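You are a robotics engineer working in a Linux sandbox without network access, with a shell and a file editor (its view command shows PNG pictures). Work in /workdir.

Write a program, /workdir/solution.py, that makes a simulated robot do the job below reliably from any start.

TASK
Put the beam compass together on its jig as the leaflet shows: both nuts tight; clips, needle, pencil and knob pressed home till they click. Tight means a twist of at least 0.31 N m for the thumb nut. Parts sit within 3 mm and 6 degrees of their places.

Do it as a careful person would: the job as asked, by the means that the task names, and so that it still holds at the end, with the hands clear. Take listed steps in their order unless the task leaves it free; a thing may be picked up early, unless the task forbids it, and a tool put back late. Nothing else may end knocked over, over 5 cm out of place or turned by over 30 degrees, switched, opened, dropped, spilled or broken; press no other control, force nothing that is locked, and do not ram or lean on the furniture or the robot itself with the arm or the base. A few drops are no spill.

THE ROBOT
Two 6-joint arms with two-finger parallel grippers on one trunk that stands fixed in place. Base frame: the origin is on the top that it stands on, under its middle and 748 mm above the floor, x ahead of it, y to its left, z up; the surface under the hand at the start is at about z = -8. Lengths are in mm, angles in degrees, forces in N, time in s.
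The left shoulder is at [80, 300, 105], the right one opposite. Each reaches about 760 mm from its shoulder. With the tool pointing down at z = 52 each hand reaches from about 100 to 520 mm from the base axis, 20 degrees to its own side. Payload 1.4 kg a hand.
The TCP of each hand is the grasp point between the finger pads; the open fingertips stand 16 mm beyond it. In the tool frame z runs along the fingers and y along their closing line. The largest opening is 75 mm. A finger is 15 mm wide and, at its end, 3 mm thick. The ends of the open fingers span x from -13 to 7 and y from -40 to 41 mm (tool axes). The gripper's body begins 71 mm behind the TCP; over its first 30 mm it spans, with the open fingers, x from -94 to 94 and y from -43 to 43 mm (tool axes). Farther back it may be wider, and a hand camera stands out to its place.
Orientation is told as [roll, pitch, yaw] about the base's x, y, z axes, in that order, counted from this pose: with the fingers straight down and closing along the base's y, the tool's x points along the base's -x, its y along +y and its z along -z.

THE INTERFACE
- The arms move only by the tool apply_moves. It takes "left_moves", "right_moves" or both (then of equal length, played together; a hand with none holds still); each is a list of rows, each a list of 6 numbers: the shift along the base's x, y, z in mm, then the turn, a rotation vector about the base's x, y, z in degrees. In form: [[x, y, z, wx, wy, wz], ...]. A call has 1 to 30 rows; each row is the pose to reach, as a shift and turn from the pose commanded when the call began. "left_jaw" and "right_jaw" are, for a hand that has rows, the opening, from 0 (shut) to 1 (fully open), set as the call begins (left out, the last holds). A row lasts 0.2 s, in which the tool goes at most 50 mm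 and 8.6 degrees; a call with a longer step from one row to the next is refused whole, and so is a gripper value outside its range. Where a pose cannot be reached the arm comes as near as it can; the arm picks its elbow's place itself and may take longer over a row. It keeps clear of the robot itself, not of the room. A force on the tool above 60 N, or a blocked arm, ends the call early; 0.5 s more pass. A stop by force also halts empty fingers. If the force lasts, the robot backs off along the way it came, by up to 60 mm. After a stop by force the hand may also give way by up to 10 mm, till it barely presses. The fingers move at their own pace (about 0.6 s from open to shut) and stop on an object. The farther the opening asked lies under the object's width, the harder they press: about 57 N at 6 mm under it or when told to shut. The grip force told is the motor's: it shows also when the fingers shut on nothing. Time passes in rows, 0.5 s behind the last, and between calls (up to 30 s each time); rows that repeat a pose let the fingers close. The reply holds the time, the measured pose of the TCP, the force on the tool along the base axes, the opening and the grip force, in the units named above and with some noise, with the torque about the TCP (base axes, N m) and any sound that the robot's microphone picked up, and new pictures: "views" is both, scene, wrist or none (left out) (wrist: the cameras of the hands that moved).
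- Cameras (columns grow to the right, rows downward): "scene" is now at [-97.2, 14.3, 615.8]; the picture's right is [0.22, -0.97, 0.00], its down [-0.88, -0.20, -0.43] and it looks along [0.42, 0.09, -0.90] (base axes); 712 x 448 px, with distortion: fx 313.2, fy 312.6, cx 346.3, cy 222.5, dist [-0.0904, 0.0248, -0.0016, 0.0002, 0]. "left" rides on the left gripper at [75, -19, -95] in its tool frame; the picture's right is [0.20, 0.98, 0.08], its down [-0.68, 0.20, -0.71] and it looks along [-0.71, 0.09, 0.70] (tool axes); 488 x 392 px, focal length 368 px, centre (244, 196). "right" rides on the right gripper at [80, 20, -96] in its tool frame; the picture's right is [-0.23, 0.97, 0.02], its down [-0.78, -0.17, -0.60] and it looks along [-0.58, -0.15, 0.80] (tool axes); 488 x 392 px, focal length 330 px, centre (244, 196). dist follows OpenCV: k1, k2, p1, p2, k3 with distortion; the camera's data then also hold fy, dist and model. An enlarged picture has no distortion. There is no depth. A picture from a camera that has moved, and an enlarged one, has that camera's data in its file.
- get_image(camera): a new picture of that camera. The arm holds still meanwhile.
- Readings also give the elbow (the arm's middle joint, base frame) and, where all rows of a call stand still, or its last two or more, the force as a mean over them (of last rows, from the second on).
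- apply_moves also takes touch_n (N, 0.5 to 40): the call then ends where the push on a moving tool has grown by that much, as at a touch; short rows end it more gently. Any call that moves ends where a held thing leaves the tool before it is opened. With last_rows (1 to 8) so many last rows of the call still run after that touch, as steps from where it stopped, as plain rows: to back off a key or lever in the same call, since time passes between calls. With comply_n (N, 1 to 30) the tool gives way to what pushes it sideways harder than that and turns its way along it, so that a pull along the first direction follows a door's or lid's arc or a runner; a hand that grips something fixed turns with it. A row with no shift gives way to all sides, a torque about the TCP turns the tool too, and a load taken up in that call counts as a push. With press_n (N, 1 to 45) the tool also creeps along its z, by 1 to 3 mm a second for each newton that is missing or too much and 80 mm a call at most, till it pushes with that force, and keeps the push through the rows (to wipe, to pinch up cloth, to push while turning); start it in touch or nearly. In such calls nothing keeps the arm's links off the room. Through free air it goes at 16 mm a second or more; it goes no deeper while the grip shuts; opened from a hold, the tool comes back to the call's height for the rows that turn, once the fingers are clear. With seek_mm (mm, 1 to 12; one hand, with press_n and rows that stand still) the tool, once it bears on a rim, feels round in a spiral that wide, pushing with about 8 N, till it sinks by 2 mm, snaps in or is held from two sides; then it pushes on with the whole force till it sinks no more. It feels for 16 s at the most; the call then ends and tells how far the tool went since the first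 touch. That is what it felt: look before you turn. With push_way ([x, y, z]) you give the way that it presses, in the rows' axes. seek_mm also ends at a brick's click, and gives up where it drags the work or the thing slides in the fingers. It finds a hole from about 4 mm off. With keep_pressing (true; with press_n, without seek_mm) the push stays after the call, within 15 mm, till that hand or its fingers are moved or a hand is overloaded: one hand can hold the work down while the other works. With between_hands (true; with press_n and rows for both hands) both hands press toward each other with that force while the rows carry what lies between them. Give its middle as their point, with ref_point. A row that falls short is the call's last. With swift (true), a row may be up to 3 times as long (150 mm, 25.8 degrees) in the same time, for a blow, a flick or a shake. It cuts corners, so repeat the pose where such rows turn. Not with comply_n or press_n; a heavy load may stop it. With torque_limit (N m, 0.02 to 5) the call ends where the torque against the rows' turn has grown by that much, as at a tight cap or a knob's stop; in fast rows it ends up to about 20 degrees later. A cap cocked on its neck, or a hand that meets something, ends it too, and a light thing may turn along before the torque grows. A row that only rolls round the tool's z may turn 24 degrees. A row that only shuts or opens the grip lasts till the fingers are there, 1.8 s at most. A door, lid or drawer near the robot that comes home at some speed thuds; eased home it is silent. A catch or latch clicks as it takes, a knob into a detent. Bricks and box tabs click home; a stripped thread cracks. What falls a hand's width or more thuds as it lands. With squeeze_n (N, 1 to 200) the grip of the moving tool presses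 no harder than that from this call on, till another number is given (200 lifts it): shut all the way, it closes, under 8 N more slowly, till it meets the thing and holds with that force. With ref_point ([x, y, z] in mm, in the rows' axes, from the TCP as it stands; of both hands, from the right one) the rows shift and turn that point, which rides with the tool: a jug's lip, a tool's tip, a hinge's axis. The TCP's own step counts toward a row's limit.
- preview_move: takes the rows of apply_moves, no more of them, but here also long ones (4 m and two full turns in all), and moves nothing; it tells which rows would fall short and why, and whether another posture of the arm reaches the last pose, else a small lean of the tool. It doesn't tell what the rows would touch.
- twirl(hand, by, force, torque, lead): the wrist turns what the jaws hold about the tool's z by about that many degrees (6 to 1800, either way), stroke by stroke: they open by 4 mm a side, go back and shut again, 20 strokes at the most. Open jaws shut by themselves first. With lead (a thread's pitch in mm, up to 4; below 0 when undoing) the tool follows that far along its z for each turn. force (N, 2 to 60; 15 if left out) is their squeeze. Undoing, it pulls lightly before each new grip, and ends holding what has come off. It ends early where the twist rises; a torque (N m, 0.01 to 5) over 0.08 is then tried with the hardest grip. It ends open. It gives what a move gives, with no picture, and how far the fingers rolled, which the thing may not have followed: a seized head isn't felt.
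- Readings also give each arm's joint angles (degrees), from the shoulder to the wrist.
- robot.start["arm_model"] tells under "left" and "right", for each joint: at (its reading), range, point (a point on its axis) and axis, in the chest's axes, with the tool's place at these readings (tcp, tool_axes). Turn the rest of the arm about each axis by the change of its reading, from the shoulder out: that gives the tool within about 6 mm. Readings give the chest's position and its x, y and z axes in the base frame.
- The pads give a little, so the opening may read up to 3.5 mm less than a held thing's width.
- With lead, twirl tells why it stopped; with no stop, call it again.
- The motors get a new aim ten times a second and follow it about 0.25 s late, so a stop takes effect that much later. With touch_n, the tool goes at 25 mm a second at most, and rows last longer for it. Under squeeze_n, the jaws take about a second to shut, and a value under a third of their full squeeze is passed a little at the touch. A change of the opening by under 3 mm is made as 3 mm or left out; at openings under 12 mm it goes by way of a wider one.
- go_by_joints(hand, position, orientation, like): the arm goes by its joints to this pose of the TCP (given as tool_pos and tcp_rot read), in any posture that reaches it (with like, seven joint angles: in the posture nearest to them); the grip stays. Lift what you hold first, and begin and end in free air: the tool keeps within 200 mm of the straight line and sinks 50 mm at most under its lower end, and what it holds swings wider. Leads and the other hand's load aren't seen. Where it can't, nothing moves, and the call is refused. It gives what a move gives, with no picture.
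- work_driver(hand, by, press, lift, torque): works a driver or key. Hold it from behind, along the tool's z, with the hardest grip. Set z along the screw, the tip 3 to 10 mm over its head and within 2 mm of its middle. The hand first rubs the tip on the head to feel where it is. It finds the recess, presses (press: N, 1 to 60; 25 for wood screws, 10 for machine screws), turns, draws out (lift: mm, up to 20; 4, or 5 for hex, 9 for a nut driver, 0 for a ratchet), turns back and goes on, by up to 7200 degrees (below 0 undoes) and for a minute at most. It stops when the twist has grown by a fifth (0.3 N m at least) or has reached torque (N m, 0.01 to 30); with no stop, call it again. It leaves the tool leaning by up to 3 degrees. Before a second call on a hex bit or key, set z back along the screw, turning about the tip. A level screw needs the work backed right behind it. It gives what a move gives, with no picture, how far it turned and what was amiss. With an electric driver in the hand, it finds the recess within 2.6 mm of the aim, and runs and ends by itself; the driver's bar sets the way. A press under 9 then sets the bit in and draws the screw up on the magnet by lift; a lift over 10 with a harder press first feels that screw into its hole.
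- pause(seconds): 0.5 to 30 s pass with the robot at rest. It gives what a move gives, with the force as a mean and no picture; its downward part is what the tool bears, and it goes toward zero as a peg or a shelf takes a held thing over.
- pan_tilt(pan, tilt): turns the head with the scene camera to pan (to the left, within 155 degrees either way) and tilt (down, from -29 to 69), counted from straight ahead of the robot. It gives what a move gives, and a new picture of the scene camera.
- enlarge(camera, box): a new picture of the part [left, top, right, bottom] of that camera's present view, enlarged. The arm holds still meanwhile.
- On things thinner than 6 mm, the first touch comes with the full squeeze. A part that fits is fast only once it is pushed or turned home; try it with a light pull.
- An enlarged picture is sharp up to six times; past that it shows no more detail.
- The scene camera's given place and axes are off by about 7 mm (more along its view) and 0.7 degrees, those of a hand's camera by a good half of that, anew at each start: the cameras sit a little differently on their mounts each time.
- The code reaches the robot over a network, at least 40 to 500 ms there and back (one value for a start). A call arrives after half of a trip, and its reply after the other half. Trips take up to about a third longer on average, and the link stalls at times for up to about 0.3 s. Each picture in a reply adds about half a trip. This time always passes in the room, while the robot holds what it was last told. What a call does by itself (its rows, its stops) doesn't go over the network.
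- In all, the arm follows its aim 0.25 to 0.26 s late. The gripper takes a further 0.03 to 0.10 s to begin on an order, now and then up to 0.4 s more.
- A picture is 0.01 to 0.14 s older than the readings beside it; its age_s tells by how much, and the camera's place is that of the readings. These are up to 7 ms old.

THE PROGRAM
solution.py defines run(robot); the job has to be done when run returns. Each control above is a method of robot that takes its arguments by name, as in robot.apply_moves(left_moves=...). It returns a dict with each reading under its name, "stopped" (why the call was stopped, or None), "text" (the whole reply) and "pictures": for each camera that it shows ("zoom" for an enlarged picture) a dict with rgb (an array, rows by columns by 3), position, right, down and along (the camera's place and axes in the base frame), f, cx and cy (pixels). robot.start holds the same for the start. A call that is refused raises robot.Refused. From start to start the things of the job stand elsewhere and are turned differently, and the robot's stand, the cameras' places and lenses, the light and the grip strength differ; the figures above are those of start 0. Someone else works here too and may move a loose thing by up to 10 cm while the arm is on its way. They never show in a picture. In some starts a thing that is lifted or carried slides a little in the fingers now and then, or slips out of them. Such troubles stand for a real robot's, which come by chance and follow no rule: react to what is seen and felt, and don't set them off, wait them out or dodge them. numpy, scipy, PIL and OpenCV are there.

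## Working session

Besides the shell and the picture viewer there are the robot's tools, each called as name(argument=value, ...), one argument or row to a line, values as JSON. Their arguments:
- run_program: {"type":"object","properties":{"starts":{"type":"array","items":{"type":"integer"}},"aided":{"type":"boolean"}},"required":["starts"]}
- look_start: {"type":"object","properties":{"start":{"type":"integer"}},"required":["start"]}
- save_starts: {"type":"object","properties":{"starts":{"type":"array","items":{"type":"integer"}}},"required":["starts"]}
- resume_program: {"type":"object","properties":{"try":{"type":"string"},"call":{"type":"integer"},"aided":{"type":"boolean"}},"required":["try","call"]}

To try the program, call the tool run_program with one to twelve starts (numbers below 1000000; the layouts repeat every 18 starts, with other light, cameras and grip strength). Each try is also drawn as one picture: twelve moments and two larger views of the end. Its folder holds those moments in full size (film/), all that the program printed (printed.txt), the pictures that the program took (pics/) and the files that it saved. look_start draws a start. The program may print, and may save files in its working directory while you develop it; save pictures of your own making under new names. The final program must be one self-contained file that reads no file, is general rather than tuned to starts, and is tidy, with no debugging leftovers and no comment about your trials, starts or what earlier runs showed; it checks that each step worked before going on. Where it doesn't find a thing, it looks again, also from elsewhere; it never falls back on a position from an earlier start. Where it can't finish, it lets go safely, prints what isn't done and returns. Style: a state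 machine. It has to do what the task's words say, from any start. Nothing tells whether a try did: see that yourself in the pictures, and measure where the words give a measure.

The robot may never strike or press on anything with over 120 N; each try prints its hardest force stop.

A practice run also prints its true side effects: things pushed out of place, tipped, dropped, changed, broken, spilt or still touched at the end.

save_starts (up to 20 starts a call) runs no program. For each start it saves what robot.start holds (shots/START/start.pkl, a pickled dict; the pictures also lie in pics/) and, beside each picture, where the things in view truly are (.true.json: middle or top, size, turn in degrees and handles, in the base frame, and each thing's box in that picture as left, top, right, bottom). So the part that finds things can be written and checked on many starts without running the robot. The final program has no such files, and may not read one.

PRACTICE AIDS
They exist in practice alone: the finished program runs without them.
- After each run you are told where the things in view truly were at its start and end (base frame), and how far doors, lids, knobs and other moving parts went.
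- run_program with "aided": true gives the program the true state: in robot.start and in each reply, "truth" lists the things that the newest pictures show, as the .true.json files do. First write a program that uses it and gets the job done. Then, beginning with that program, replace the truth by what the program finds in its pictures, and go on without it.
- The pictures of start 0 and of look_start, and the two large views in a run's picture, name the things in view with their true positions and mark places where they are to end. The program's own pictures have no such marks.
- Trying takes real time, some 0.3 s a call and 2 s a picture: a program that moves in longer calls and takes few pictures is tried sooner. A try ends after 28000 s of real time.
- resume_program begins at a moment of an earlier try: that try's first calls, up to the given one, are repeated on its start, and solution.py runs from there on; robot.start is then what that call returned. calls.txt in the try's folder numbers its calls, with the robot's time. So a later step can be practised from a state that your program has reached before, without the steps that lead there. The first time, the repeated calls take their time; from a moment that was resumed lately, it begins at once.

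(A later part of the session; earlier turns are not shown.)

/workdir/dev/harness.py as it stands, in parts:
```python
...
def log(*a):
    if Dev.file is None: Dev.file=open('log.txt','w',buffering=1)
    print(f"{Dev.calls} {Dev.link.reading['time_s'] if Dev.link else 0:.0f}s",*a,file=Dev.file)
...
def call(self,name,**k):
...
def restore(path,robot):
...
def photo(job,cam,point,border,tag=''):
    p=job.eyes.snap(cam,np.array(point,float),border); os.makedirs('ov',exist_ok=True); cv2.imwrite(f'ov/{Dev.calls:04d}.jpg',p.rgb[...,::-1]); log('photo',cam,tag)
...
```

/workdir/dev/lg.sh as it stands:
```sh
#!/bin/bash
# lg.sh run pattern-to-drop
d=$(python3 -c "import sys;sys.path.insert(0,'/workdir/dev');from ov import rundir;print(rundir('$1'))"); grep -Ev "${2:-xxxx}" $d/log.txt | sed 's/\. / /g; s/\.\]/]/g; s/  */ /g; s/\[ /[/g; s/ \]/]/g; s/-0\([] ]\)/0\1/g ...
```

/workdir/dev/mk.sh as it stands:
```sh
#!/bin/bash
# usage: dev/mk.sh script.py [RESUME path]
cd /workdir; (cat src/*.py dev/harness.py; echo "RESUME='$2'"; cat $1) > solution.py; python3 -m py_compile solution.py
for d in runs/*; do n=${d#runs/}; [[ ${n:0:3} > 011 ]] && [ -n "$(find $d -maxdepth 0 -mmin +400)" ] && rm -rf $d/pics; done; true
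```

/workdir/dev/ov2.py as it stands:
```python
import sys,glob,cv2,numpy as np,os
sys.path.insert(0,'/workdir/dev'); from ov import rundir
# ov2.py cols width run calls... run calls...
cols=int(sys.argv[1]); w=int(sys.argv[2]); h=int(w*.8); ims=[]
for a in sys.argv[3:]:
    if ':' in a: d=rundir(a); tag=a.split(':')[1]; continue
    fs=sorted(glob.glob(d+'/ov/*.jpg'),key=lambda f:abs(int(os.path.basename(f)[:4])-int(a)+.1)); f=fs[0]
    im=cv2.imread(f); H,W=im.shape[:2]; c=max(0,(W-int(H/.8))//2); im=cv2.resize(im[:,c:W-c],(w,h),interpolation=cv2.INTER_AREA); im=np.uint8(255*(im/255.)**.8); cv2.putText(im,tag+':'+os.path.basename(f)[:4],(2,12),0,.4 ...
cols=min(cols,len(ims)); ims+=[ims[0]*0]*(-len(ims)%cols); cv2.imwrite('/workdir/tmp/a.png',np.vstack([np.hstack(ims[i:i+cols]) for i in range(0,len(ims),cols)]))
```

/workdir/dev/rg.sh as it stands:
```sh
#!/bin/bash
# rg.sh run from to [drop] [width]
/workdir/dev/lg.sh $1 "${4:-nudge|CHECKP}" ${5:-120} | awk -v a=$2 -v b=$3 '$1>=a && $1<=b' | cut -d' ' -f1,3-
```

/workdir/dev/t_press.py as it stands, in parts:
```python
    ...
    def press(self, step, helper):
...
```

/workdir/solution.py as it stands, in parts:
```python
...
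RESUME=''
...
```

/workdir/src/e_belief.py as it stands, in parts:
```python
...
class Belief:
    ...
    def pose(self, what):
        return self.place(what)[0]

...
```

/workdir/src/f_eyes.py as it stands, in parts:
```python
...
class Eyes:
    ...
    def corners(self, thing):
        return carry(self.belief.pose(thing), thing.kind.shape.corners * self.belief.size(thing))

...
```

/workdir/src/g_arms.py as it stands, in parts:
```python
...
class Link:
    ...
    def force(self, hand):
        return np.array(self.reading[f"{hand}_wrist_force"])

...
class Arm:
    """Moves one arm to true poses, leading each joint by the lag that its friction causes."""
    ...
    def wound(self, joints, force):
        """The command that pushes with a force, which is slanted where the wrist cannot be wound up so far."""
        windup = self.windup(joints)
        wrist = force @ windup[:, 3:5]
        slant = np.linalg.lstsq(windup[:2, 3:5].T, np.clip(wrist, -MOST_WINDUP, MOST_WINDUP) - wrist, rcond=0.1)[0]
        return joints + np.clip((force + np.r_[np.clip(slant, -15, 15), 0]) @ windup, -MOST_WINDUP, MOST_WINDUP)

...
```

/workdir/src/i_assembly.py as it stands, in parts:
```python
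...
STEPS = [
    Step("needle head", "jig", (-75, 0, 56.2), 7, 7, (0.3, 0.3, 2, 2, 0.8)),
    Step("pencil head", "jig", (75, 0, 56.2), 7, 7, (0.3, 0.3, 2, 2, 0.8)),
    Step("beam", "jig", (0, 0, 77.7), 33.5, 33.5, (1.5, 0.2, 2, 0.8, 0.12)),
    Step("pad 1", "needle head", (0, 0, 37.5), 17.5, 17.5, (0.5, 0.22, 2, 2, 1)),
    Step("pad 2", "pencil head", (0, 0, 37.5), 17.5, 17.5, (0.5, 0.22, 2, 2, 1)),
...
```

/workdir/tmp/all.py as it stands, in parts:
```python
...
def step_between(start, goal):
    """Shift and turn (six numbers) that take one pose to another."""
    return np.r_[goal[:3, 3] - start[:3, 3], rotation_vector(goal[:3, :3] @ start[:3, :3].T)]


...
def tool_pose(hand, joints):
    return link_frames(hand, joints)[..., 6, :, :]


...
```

```bash
cd /workdir; cat dev/t_press.py | cut -c1-200
cat > dev/x9.py <<'E'
def main(robot):
    global QUIET
    J=restore(RESUME,robot); J.todo=[s if s.fastening in('stow','slide') else next(t for t in STEPS if t.part==s.part) for s in J.todo]
    p0=Arm.push
    def push(self,q,f):
        g=self.wound(q,f)
        if self.hand=='right': log('   goal-motors',(g-self.motors).round(1),'tcp',step_between(tool_pose(self.hand,self.motors),tool_pose(self.hand,g)).round(1))
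        p0(self,q,f)
        if self.hand=='right':
            log('   after',(g-self.motors).round(1),self.opening,self.link.reading['right_gripper_force'])
            if -f[2]>5 and round(-f[2])%6==0 or -f[2]>25: photo(J,'right',J.eyes.corners(J.part),25); photo(J,'scene',J.eyes.corners(J.part),50)
    Arm.push=push
    try: J.press()
    except Trouble as e: log(e)
    a=J.hands['right'].arm
    for n in (15,25,32,38,45):
        r=a.call('apply_moves',right_moves=[[0]*6]*15,press_n=n,push_way=[0,0,-1],keep_pressing=True)
        log('press_n',n,J.link.force('right'),a.pose[:3,3],J.link.clicked); photo(J,'right',J.eyes.corners(J.part),25)
        if J.link.clicked: break
    QUIET=False
E
dev/mk.sh dev/x9.py /workdir/runs/049_start189/ck/897.pkl
```

```text
def main(robot):
    global QUIET
    J=restore(RESUME,robot); J.todo=STEPS[12-len(J.todo):]
    def tr():
            Dev.truth={}; photo(J,'scene',J.assembly.seat(STEPS[9])[:3,3]+Z*50,45)
            log('TRUTH',[(t['name'][-6:],t.get('centre'),t['foot_top_z'],t['tilt']) for t in Dev.truth.values() if re.search('needle',t['name'])])
    def press(self, step, helper):
        across, up = self.belief.pose(self.assembly.jig)[:3, 1:3].T
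        along, start, braced = np.cross(across, up), self.arm.pose, helper.arm.motors
        wrist = helper.arm.windup(braced)[:, 3:]
        tr()
        for force,side in [(f,0*X) for f in range(0,40,3)]:
            brace = 0.3 * force * across * (step.base != "beam") - (10 + 0.5 * force) * up
            easing = -(along @ wrist) @ (brace @ wrist) / length(along @ wrist) ** 2
            helper.arm.push(braced, brace + along * np.clip(easing, -10, 10))
            joints = self.belief.joints_to_reach(self.name, moved(start, Z * (self.arm.pose - start)[2, 3]))[0]
            self.arm.push(joints, -force * up+side); tr()
            if self.link.clicked:
                break
        for arm in (self.arm, helper.arm):
            arm.push(arm.motors, np.zeros(3))
        tr()
    Hand.press=press
    J.press()
```

resume_program(
  try="049_start189",
  call=897,
  aided=true,
)

```text
start 189: the simulator could not run this start; take another
```

```bash
cd /workdir; ls runs | tail -3; ls runs/050* 2>/dev/null; cat runs/050*/log.txt 2>/dev/null | tail -50 | cut -c1-200; df -h /workdir /tmp | tail -3; du -sh runs
```

```text
049_start194
049_start196
050_start189
printed.txt
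solution.py
Filesystem      Size  Used Avail Use% Mounted on
/dev/vda        252G   30G   53G  36% /
/dev/vda        252G   30G   53G  36% /
28G	runs
```

```bash
cd /workdir && cat runs/050_start189/printed.txt | head; dev/mk.sh dev/x9.py /workdir/runs/049_start193/ck/747.pkl
```

```text
(no output)
```

resume_program(
  try="049_start193",
  call=747,
  aided=true,
)

```text
start 193: the program ran to its end; ended at 1211 s after 61 calls; force stops 0; side effects: beam bar is still touched; beam clip is still touched; picture: runs/051_start193/film.png
truly, at the start (base frame, mm): needle head middle [272.0, 295.0, 20.0], turned -138.0 degrees; pencil head middle [448.0, 390.0, 29.0], turned 161.0 degrees; compass beam middle [299.0, -262.0, 18.0], turned 168.0 degrees; pressure pad middle [408.0, 360.0, 14.0], turned -94.0 degrees; pressure pad middle [403.0, 284.0, 14.0], turned -94.0 degrees; thumb nut middle [330.0, 409.0, 6.0], turned 160.0 degrees; end clip middle [276.0, -188.0, 9.0], turned -13.0 degrees; thumb nut middle [474.0, 159.0, 0.0], turned 108.0 degrees; end clip middle [415.0, -126.0, 0.0], turned -88.0 degrees; compass needle middle [204.0, -147.0, 59.0], turned 144.0 degrees; holder pencil middle [194.0, -196.0, 64.0], turned -102.0 degrees; wooden knob middle [181.0, -76.0, 4.0], turned -151.0 degrees; head board middle [411.0, 322.0, 2.0], turned -94.0 degrees; beam board middle [309.0, -215.0, 25.0], turned -102.0 degrees; white t-shirt middle [257.0, -486.0, 32.0], its own corners (two of the hem, then the upper outer ends) [[271.0, -426.0, -1.0], [260.0, -488.0, -1.0], [156.0, -503.0, -2.0], [344.0, -457.0, -2.0]], the middle of its top edge [233.0, -574.0, 0.0], 19% lying open; compass jig middle [332.0, 64.0, 37.0], turned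 -105.0 degrees
truly, at the end (base frame, mm): needle head middle [352.0, 136.0, 76.0], turned -105.0 degrees; pencil head middle [315.0, -8.0, 75.0], turned -105.0 degrees; compass beam middle [347.0, 61.0, 78.0], turned -104.0 degrees; pressure pad middle [328.0, -11.0, 89.0], turned -106.0 degrees; pressure pad middle [365.0, 133.0, 90.0], turned -106.0 degrees; thumb nut middle [364.0, 132.0, 101.0], turned 48.0 degrees; end clip middle [276.0, -188.0, 9.0], turned -8.0 degrees; thumb nut middle [328.0, -11.0, 100.0], turned 78.0 degrees; end clip middle [320.0, -44.0, 83.0], turned -105.0 degrees; compass needle middle [204.0, -147.0, 59.0], turned 144.0 degrees; holder pencil middle [194.0, -196.0, 64.0], turned -102.0 degrees; wooden knob middle [181.0, -76.0, 4.0], turned -151.0 degrees; compass jig middle [332.0, 64.0, 37.0], turned -105.0 degrees; beam board middle [309.0, -215.0, 25.0], turned -102.0 degrees; compass leaflet middle [601.0, 79.0, 126.0], turned -101.0 degrees; head board middle [411.0, 322.0, 2.0], turned -94.0 degrees
```

```bash
cd /workdir; dev/rg.sh 051:193 757 900 'nudge|see |push l|photo' 170
```

```text
758 goal-motors [-0.1 1.5 1.5 3.5 -1.2 0.1] tcp [-14.3 -16.4 -21.3 -4.9 4.3 -0.5]
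759 push r [0 0 -6] F [-1 0 4] [0.1 -0.1 0] d [-0.5 -0.5 -0.9 -0.2 0.2 0] False
759 after [0.1 1.4 1.4 3.3 -1.1 -0.1] 15.0 54.2
762 goal-motors [0.1 2.2 2.4 4.8 -1.7 -0.1] tcp [-22.3 -23.1 -30.6 -7 6.4 -0.7]
763 push r [0 0 -9] F [0 1 6] [0.1 -0.1 0] d [-0.1 -0.8 -0.5 -0.3 0 -0.1] False
763 after [0 2.2 2.4 4.6 -1.5 -0.1] 15.0 54.0
764 goal-motors [0 2.9 3.2 6.2 -2.1 -0.1] tcp [-30.2 -31.2 -39.6 -9.2 8.6 -0.9]
765 push r [0 0 -12] F [2 2 11] [0.1 -0.1 0] d [-1 -0.8 -0.8 -0.2 0.2 0] False
765 after [0 2.9 3.1 6 -2.1 -0.1] 15.0 54.0
768 goal-motors [0 3.7 4 7.5 -2.7 -0.1] tcp [-37.6 -39.1 -47.5 -11.5 10.5 -1]
769 push r [0 0 -15] F [2 2 16] [0.1 -0.1 0] d [-0.4 -0.6 -0.8 -0.2 0.1 0] False
769 after [0.1 3.6 4 7.4 -2.6 -0.2] 15.0 54.6
770 goal-motors [0.1 4.4 4.9 8.9 -3.2 -0.2] tcp [-46.2 -47.2 -54.8 -13.7 12.5 -1.1]
771 push r [0 0 -18] F [2 1 19] [0.2 -0.2 0] d [-1.3 -1.5 -2.4 -0.3 0.3 -0.1] False
771 after [0.1 4.4 4.5 8.9 -3.1 -0.2] 15.0 54.3
774 goal-motors [0.1 5.3 5.7 10.1 -3.7 -0.3] tcp [-53.7 -55.1 -61 -15.8 14.4 -1.2]
775 push r [0 0 -21] F [1 2 22] [0.3 -0.2 0] d [-0.3 -0.5 -2.5 -0.4 0.3 0] False
775 after [0 4.9 5.7 9.9 -3.7 -0.3] 15.0 54.5
776 goal-motors [0 5.8 6.9 11.1 -4.3 -0.4] tcp [-62.4 -64.4 -66.6 -18 16.2 -1.4]
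777 push r [0 0 -24] F [2 2 24] [0.4 -0.2 0] d [-0.7 -0.6 -2.4 -0.1 0.1 0] False
777 after [0 5.8 6.4 11.6 -4.3 -0.4] 15.0 54.7
780 goal-motors [0 6.7 7.5 12.8 -4.9 -0.4] tcp [-71 -73.9 -71.6 -20.5 18.3 -1.5]
781 push r [0 0 -27] F [2 0 30] [0.4 -0.3 0] d [-0.2 0.1 -0.2 -0.1 0 0] False
781 after [-0.1 6.6 7.5 12.7 -4.8 -0.4] 15.0 54.0
784 goal-motors [-0.1 7.4 8.3 14.4 -5.4 -0.4] tcp [-79.7 -83.3 -75.2 -22.9 20.4 -1.5]
785 push r [0 0 -30] F [3 2 32] [0.4 -0.2 0] d [-0.1 -0.5 -0.5 -0.1 0 0] False
785 after [-0.1 7.4 8.2 14.3 -5.3 -0.4] 15.0 53.9
788 goal-motors [-0.1 8.2 9 16 -5.9 -0.4] tcp [-88.7 -92.1 -78.3 -25.2 22.5 -1.4]
789 push r [0 0 -33] F [2 1 36] [0.5 -0.3 0] d [-0.3 -0.3 -0.6 -0.1 0.1 0.1] False
789 after [0.1 8.1 9 15.9 -5.9 -0.5] 15.0 53.8
792 goal-motors [0.1 8.9 9.8 17.5 -6.5 -0.5] tcp [-98.3 -100.4 -80.6 -27.6 24.5 -1.3]
793 push r [0 0 -36] F [1 2 39] [0.6 -0.4 0] d [-0.1 -0.4 -0.7 -0.2 0.1 0] False
793 after [0.1 8.8 9.8 17.5 -6.4 -0.5] 15.0 53.8
796 goal-motors [0.1 9.6 10.7 19 -7 -0.5] tcp [-107.4 -109.4 -82.1 -29.9 26.6 -1.1]
797 CALL apply_moves {'swift': False} stopped in row 3 (right hand): the arm was blocked; the commanded pose is now the measured one
798 TROUBLE press the right arm did not get there: stopped in row 3 (right hand): the arm was blocked; the commanded pose is now the measured one
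798 the right arm did not get there: stopped in row 3 (right hand): the arm was blocked; the commanded pose is now the measured one
799 press_n 15 [-3.8 -4.9 17.5] [314.43 -54.07 93.65] False
801 press_n 25 [-6.2 -9.9 26.9] [314.33 -54.27 89.09] False
803 press_n 32 [-8.4 -14.5 34.5] [313.8 -54.64 87.03] False
805 press_n 38 [-10.3 -18.2 40] [313.8 -54.7 85.35] False
807 press_n 45 [-13.2 -22.2 47.4] [313.97 -54.11 84.43] False
808 END cpu 2
```

```bash
cd /workdir && dev/rg.sh 049:183 640 842 'nudge|CHECKP|see .* (jig|nut|pad|knob|needle|pencil|head|beam)|push l|push r .*-(9|15|21|27|33|39|45)\]' 120
```

```text
640 PLAN clip 1 right insert cost 3.9 open 0 lean 33/35 cpu 0.0
643 see right clip 1 True [0.74 e0.74 b0.74 c1.00 sh0.53 su1] d 0.6mm 0.8deg
644 see right clip 1 True [0.76 e0.76 b0.76 c1.00 sh0.52 su1] d 0.2mm 0.1deg
645 see scene clip 1 False [0.06 e0.14 b0.17 c0.22 sh0.63 su10] [0.83 e0.91 b0.91 c0.99 sh0.29 su25] d 0.0mm 0.0deg
647 see scene clip 1 False [0.09 e0.18 b0.27 c0.15 sh0.61 su6] [0.47 e0.57 b0.57 c0.66 sh0.34 su8] d 0.0mm 0.0deg
648 see right clip 1 True [0.71 e0.77 b0.77 c1.00 sh0.51 su1] d 0.2mm 0.1deg
648 miss [-2.93 -1.63 -2.79 1.08 0.96 0.51] F [1.1 -0.9 -0.9]
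650 see right clip 1 True [0.67 e0.72 b0.72 c1.00 sh0.52 su0] d 0.1mm 0.1deg
650 miss [-0.52 -0.35 -0.7 1.2 -0.03 0.05] F [1.2 0.3 0.7]
652 see right clip 1 True [0.73 e0.79 b0.79 c1.00 sh0.52 su0] d 0.1mm 0.1deg
652 miss [-0.2 -0.17 -0.49 1.29 -0.16 -0.02] F [0.7 0.2 0.6]
652 aim 3 0.6
653 dip 11.7 12.0 [-0.5 -0.3 0.5]
654 see right clip 1 True [0.64 e0.75 b0.75 c1.00 sh0.50 su0] [0.64 e0.73 b0.73 c1.00 sh0.51 su0] d 0.2mm 0.1deg
654 INSERT clip 1 [0.1 -1.6 -0.2 -3 -0.1 0]
656 PLACE clip 1 [0.1 -1.6 -0.1 -3 -0.1 0]
657 see right clip 1 True [0.51 e0.65 b0.65 c1.00 sh0.97 su9] [0.54 e0.69 b0.69 c1.00 sh0.95 su8] d 3.1mm 3.0deg
658 see scene clip 1 False [0.22 e0.33 b0.34 c0.64 sh0.83 su0] [0.47 e0.55 b0.56 c0.84 sh0.83 su8] d 0.0mm 0.0deg
658 VERIFY clip 1 [-0.6 0.2 1.8 0 3 -0.5]
663 see left clip 1 None d 0.0mm 0.0deg
666 miss [0.22 -1.67 2.23 0.35 0.18 0.04] F [0.4 -0.1 0.1]
668 miss [0.49 -1.12 1.77 0.14 0.27 0.11] F [0.7 0.5 0.2]
668 aim 2 0.9
670 miss [-0.99 -0.96 -0.18 0.07 0.01 0.18] F [0.2 1.6 0.4]
670 aim 1 0.8
671 PLAN clip 1 left insert cost 5.9 open 26 lean 19/0 cpu 0.4
676 see right clip 1 False [0.14 e0.39 b0.39 c1.00 sh0.81 su28] [0.31 e0.46 b0.46 c1.00 sh0.81 su1] d 0.0mm 0.0deg
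677 see right clip 1 True [0.61 e0.81 b0.81 c1.00 sh0.89 su16] [0.63 e0.81 b0.81 c1.00 sh0.89 su12] d 8.6mm 23.2deg
679 see right clip 1 True [0.70 e0.81 b0.81 c1.00 sh0.86 su2] d 0.9mm 0.3deg
679 miss [-0.62 -0.32 -0.66 -0.11 0.01 0.23] F [0.1 -0.3 0.2]
679 aim 1 0.3
681 see right clip 1 True [0.68 e0.83 b0.84 c0.99 sh0.83 su2] d 0.5mm 0.4deg
681 miss [1.63 0.14 1.1 0 0.1 -0.39] F [1.3 0.8 0.9]
683 see right clip 1 True [0.66 e0.81 b0.81 c0.99 sh0.83 su1] [0.69 e0.84 b0.84 c0.99 sh0.84 su0] d 0.5mm 0.1deg
683 miss [1.36 0.18 0.94 0.06 -0.03 -0.08] F [-0.8 -1.6 0.6]
685 see right clip 1 True [0.65 e0.81 b0.81 c0.99 sh0.83 su1] [0.70 e0.85 b0.85 c1.00 sh0.83 su1] d 0.4mm 0.0deg
685 miss [0.43 0.35 0.4 0.11 -0.3 -0.08] F [0.3 -1 0.4]
685 aim 3 0.4
688 push r [0 0 -6] F [-1 0 3] [0.1 0 0] d [-0.8 -0.7 -0.8 -0.2 0.3 0] False
690 push r [0 0 -9] F [1 0 8] [0.1 0.1 0] d [-0.2 -0.6 -0.7 -0.2 0.1 -0.1] False
692 push r [0 0 -12] F [0 0 10] [0.1 0.1 0] d [-0.3 -0.2 -0.5 -0.1 0.1 0] False
694 push r [0 0 -15] F [-2 -2 14] [0.3 0.1 0] d [-0.8 -0.7 -0.8 -0.2 0.2 0] False
696 push r [0 0 -18] F [1 0 20] [0.3 0.2 0] d [-0.6 -0.3 -0.6 -0.1 0.1 0] False
698 push r [0 0 -21] F [1 0 21] [0.3 0.2 0] d [-1.9 -1 -2.2 -0.2 0.5 0] False
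700 push r [0 0 -24] F [2 2 24] [0.2 0.2 0] d [-0.8 -0.5 -3.2 -0.2 0.4 0] False
702 push r [0 0 -27] F [1 0 28] [0.3 0.2 0] d [-0.6 -0.4 -1.3 0 0 0] False
704 push r [0 0 -30] F [1 0 32] [0.4 0.2 0] d [-0.2 -0.3 -0.5 -0.1 0 0] False
706 push r [0 0 -33] F [1 -1 33] [0.5 0.2 0] d [-0.2 -0.1 -0.3 0 0.1 0] False
708 push r [0 0 -36] F [3 1 38] [0.5 0.3 0.1] d [-0.3 -0.2 -0.4 0 0.1 0] False
710 push r [0 0 -39] F [4 0 41] [0.6 0.3 0.1] d [-0.1 -0.1 -0.4 0 0.1 0] False
712 push r [0 0 -42] F [3 0 44] [0.6 0.2 0.1] d [-0.3 -0.2 -0.6 -0.1 0.1 0] False
714 push r [0 0 -45] F [2 0 46] [0.7 0.2 0.1] d [-0.3 -0.2 -0.5 -0.1 0.1 0] False
716 push r [0 0 -48] F [3 2 49] [0.6 0.2 0.1] d [-0.2 -0.1 -0.5 0 0.1 0] False
717 push r [0 0 0] F [-2 -2 6] [0 0 0] d [5.8 4 11.5 1.5 -2.2 0.1] False
722 TROUBLE press the clip 1 did not click
731 tipped [0.1 0 -0.2 0.3 0.3 0]
732 tipped [-0.1 -0.5 0.5 0.3 0 0]
736 see scene clip 1 True [0.77 e0.81 b0.83 c0.96 sh0.84 su10] d 1.7mm 0.2deg
742 exam right clip 1 0.69 [339 -97 76] up [0.4 0 0.9]
742 see right clip 1 True [0.70 e0.76 b0.76 c1.00 sh0.84 su0] d 0.0mm 0.0deg
742 exam settle clip 1 [0 0 0]
742 PLAN clip 1 right insert cost 7.6 open 36 lean 1/23 cpu 1.1
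746 PLAN clip 1 right insert cost 6.5 open 39 lean 1/23 cpu 5.1
751 see right clip 1 True [0.69 e0.73 b0.73 c0.99 sh0.89 su14] d 2.5mm 1.5deg
753 see right clip 1 True [0.72 e0.77 b0.79 c0.92 sh0.96 su7] d 1.9mm 0.4deg
753 miss [-0.18 0.48 -0.86 0.03 -0.13 0.25] F [-0.3 0.1 -1.1]
753 aim 1 0.4
755 see right clip 1 True [0.77 e0.77 b0.78 c0.98 sh0.86 su1] d 0.5mm 0.1deg
755 miss [-0.28 0.6 -0.93 -0.1 -0.09 0.14] F [-0.8 -1.2 0.1]
755 aim 1 0.9
758 see right clip 1 True [0.74 e0.89 b0.89 c1.00 sh0.36 su5] d 3.1mm 17.5deg
759 PLAN clip 1 right insert cost 6.4 open 0 lean 1/37 cpu 0.0
761 see right clip 1 False [0.38 e0.53 b0.53 c0.99 sh0.31 su2] [0.38 e0.53 b0.53 c0.99 sh0.32 su2] d 0.0mm 0.0deg
762 see right clip 1 None [0.39 e0.59 b0.59 c0.99 sh0.27 su2] [0.38 e0.54 b0.54 c0.98 sh0.32 su1] d 0.0mm 0.0deg
762 TROUBLE carry the clip 1 is not where it should be
769 miss [-1.5 -0.04 15.31 1.4 -0.89 0.4] F [-0.8 -0.4 5.7]
769 aim 1 6.1
769 TROUBLE set_down the right hand does not get into place
776 miss [1.15 -1.41 12.55 1.5 -0.36 -0.41] F [0 -0.2 5.8]
776 aim 1 5.0
776 TROUBLE set_down the right hand does not get into place
783 miss [0.52 -0.31 12.73 1.45 -0.3 -0.15] F [-2.3 -1.7 4.4]
783 aim 1 5.1
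783 TROUBLE set_down the right hand does not get into place
790 miss [-0.99 -1.49 12.26 2.02 -0.74 -0.16] F [-1.9 -1.3 5.1]
790 aim 1 4.9
791 dip 18.7 2.7 [-3.2 -2.7 7.2]
794 see right clip 1 False [0.45 e0.54 b0.54 c0.97 sh0.98 su5] [0.50 e0.57 b0.59 c0.90 sh0.70 su16] d 0.0mm 0.0deg
796 tipped [-1 -6.5 1.5 8.6 -1.7 0]
797 tipped [-0.5 0.9 0.3 9 -1.5 0]
800 miss [0.3 -1.5 1.04 0.15 0.19 -0.16] F [2.1 -1 0.1]
802 miss [0.24 -0.8 0.81 -0.01 0.28 -0.13] F [1.4 -2.8 1]
802 aim 2 0.5
804 miss [-0.13 1.45 -3.03 -0.45 -0.22 0.24] F [2.2 -2.6 1.2]
806 miss [-0.09 0.37 -0.53 0.1 -0.11 0.21] F [4.6 -4 1.2]
806 aim 2 0.4
811 STOOD UP left 0.6
813 tipped [-0.2 0.7 -0.2 0.2 -0.2 0]
814 tipped [-0.4 0.8 -0.4 0.3 0.3 0]
818 see scene clip 1 False [0.46 e0.61 b0.61 c0.92 sh0.95 su45] [0.57 e0.71 b0.71 c1.00 sh0.97 su46] d 0.0mm 0.0de
819 exam scene clip 1 0.74 [336 -95 80] up [0 0 1]
819 see scene clip 1 True [0.74 e0.74 b0.75 c0.99 sh0.94 su0] d 1.2mm 0.6deg
825 exam right clip 1 0.71 [338 -96 80] up [0 0 1]
825 see right clip 1 True [0.70 e0.80 b0.80 c1.00 sh0.87 su0] d 0.1mm 0.1deg
825 PLAN clip 1 right insert cost 5.8 open 36 lean 17/15 cpu 1.1
826 see right clip 1 True [0.69 e0.78 b0.78 c1.00 sh0.87 su1] d 0.7mm 1.2deg
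827 see scene clip 1 True [0.81 e0.82 b0.84 c0.97 sh0.81 su2] d 0.2mm 0.4deg
827 VERIFY clip 1 [-0.2 -0.3 1.5 0.8 0.5 -0.2]
832 see left clip 1 None d 0.0mm 0.0deg
835 miss [0.79 0.77 -1.1 -0.19 0.1 0.16] F [-0.1 0.2 -0.7]
835 aim 1 0.5
837 miss [-0.47 0.2 1.18 0.02 0.21 0.03] F [-1.6 1.3 -0.8]
839 miss [-0.25 0.02 1 0.08 0.28 -0.01] F [0.1 0.5 0.5]
839 aim 2 1.0
840 PLAN clip 1 left insert cost 6.0 open 26 lean 22/0 cpu 0.4
```

```bash
cd /workdir && dev/rg.sh 049:183 640 658 'nudge|CHECKP' 130; python3 dev/ov2.py 3 520 049:183 644 645 652 049:182 616 626 049:193 715
```

```text
640 PLAN clip 1 right insert cost 3.9 open 0 lean 33/35 cpu 0.0
643 see right clip 1 True [0.74 e0.74 b0.74 c1.00 sh0.53 su1] d 0.6mm 0.8deg
644 see right jig True [0.76 e0.78 b0.78 c0.96 sh0.16 su3] d 1.3mm 0.1deg
644 see right beam True [0.63 e0.72 b0.74 c0.70 sh0.08 su1] [0.64 e0.73 b0.75 c0.69 sh0.08 su1] d 0.8mm 0.4deg
644 see right clip 1 True [0.76 e0.76 b0.76 c1.00 sh0.52 su1] d 0.2mm 0.1deg
645 see scene jig True [0.86 e0.88 b0.88 c0.97 sh0.24 su1] d 0.0mm 0.0deg
645 see scene beam True [0.63 e0.72 b0.75 c0.70 sh0.46 su2] [0.63 e0.72 b0.75 c0.70 sh0.46 su0] d 0.2mm 0.3deg
645 see scene clip 1 False [0.06 e0.14 b0.17 c0.22 sh0.63 su10] [0.83 e0.91 b0.91 c0.99 sh0.29 su25] d 0.0mm 0.0deg
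647 see scene jig True [0.88 e0.89 b0.89 c0.97 sh0.23 su1] d 0.0mm 0.0deg
647 see scene beam True [0.56 e0.66 b0.70 c0.64 sh0.36 su1] [0.56 e0.66 b0.70 c0.64 sh0.36 su0] d 0.0mm 0.0deg
647 see scene clip 1 False [0.09 e0.18 b0.27 c0.15 sh0.61 su6] [0.47 e0.57 b0.57 c0.66 sh0.34 su8] d 0.0mm 0.0deg
648 see right jig True [0.80 e0.81 b0.81 c1.00 sh0.15 su2] d 1.1mm 0.1deg
648 see right beam True [0.63 e0.72 b0.75 c0.68 sh0.14 su1] [0.64 e0.75 b0.77 c0.67 sh0.14 su1] d 0.1mm 0.1deg
648 see right clip 1 True [0.71 e0.77 b0.77 c1.00 sh0.51 su1] d 0.2mm 0.1deg
648 miss [-2.93 -1.63 -2.79 1.08 0.96 0.51] F [1.1 -0.9 -0.9]
650 see right jig True [0.81 e0.81 b0.82 c1.00 sh0.15 su1] d 0.6mm 0.1deg
650 see right beam True [0.63 e0.74 b0.76 c0.64 sh0.11 su1] [0.63 e0.74 b0.76 c0.63 sh0.11 su0] d 0.1mm 0.1deg
650 see right clip 1 True [0.67 e0.72 b0.72 c1.00 sh0.52 su0] d 0.1mm 0.1deg
650 miss [-0.52 -0.35 -0.7 1.2 -0.03 0.05] F [1.2 0.3 0.7]
652 see right jig True [0.83 e0.83 b0.83 c1.00 sh0.16 su0] d 0.2mm 0.0deg
652 see right beam True [0.67 e0.78 b0.80 c0.67 sh0.11 su0] d 0.1mm 0.1deg
652 see right clip 1 True [0.73 e0.79 b0.79 c1.00 sh0.52 su0] d 0.1mm 0.1deg
652 miss [-0.2 -0.17 -0.49 1.29 -0.16 -0.02] F [0.7 0.2 0.6]
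652 aim 3 0.6
653 dip 11.7 12.0 [-0.5 -0.3 0.5]
654 see right jig True [0.82 e0.82 b0.82 c1.00 sh0.16 su0] d 0.2mm 0.0deg
654 see right beam True [0.53 e0.65 b0.69 c0.58 sh0.14 su3] [0.62 e0.73 b0.75 c0.64 sh0.12 su2] d 1.6mm 0.5deg
654 see right clip 1 True [0.64 e0.75 b0.75 c1.00 sh0.50 su0] [0.64 e0.73 b0.73 c1.00 sh0.51 su0] d 0.2mm 0.1deg
654 INSERT clip 1 [0.1 -1.6 -0.2 -3 -0.1 0]
656 PLACE clip 1 [0.1 -1.6 -0.1 -3 -0.1 0]
657 see right jig True [0.82 e0.82 b0.82 c1.00 sh0.19 su1] d 0.6mm 0.1deg
657 see right beam None [0.47 e0.57 b0.59 c0.57 sh0.15 su1] [0.53 e0.64 b0.67 c0.59 sh0.15 su1] d 0.0mm 0.0deg
657 see right clip 1 True [0.51 e0.65 b0.65 c1.00 sh0.97 su9] [0.54 e0.69 b0.69 c1.00 sh0.95 su8] d 3.1mm 3.0deg
658 see scene jig True [0.90 e0.92 b0.93 c0.95 sh0.29 su0] d 0.1mm 0.0deg
658 see scene beam True [0.58 e0.66 b0.69 c0.72 sh0.33 su1] [0.56 e0.64 b0.68 c0.70 sh0.32 su1] d 1.6mm 0.0deg
658 see scene clip 1 False [0.22 e0.33 b0.34 c0.64 sh0.83 su0] [0.47 e0.55 b0.56 c0.84 sh0.83 su8] d 0.0mm 0.0deg
658 VERIFY clip 1 [-0.6 0.2 1.8 0 3 -0.5]
```

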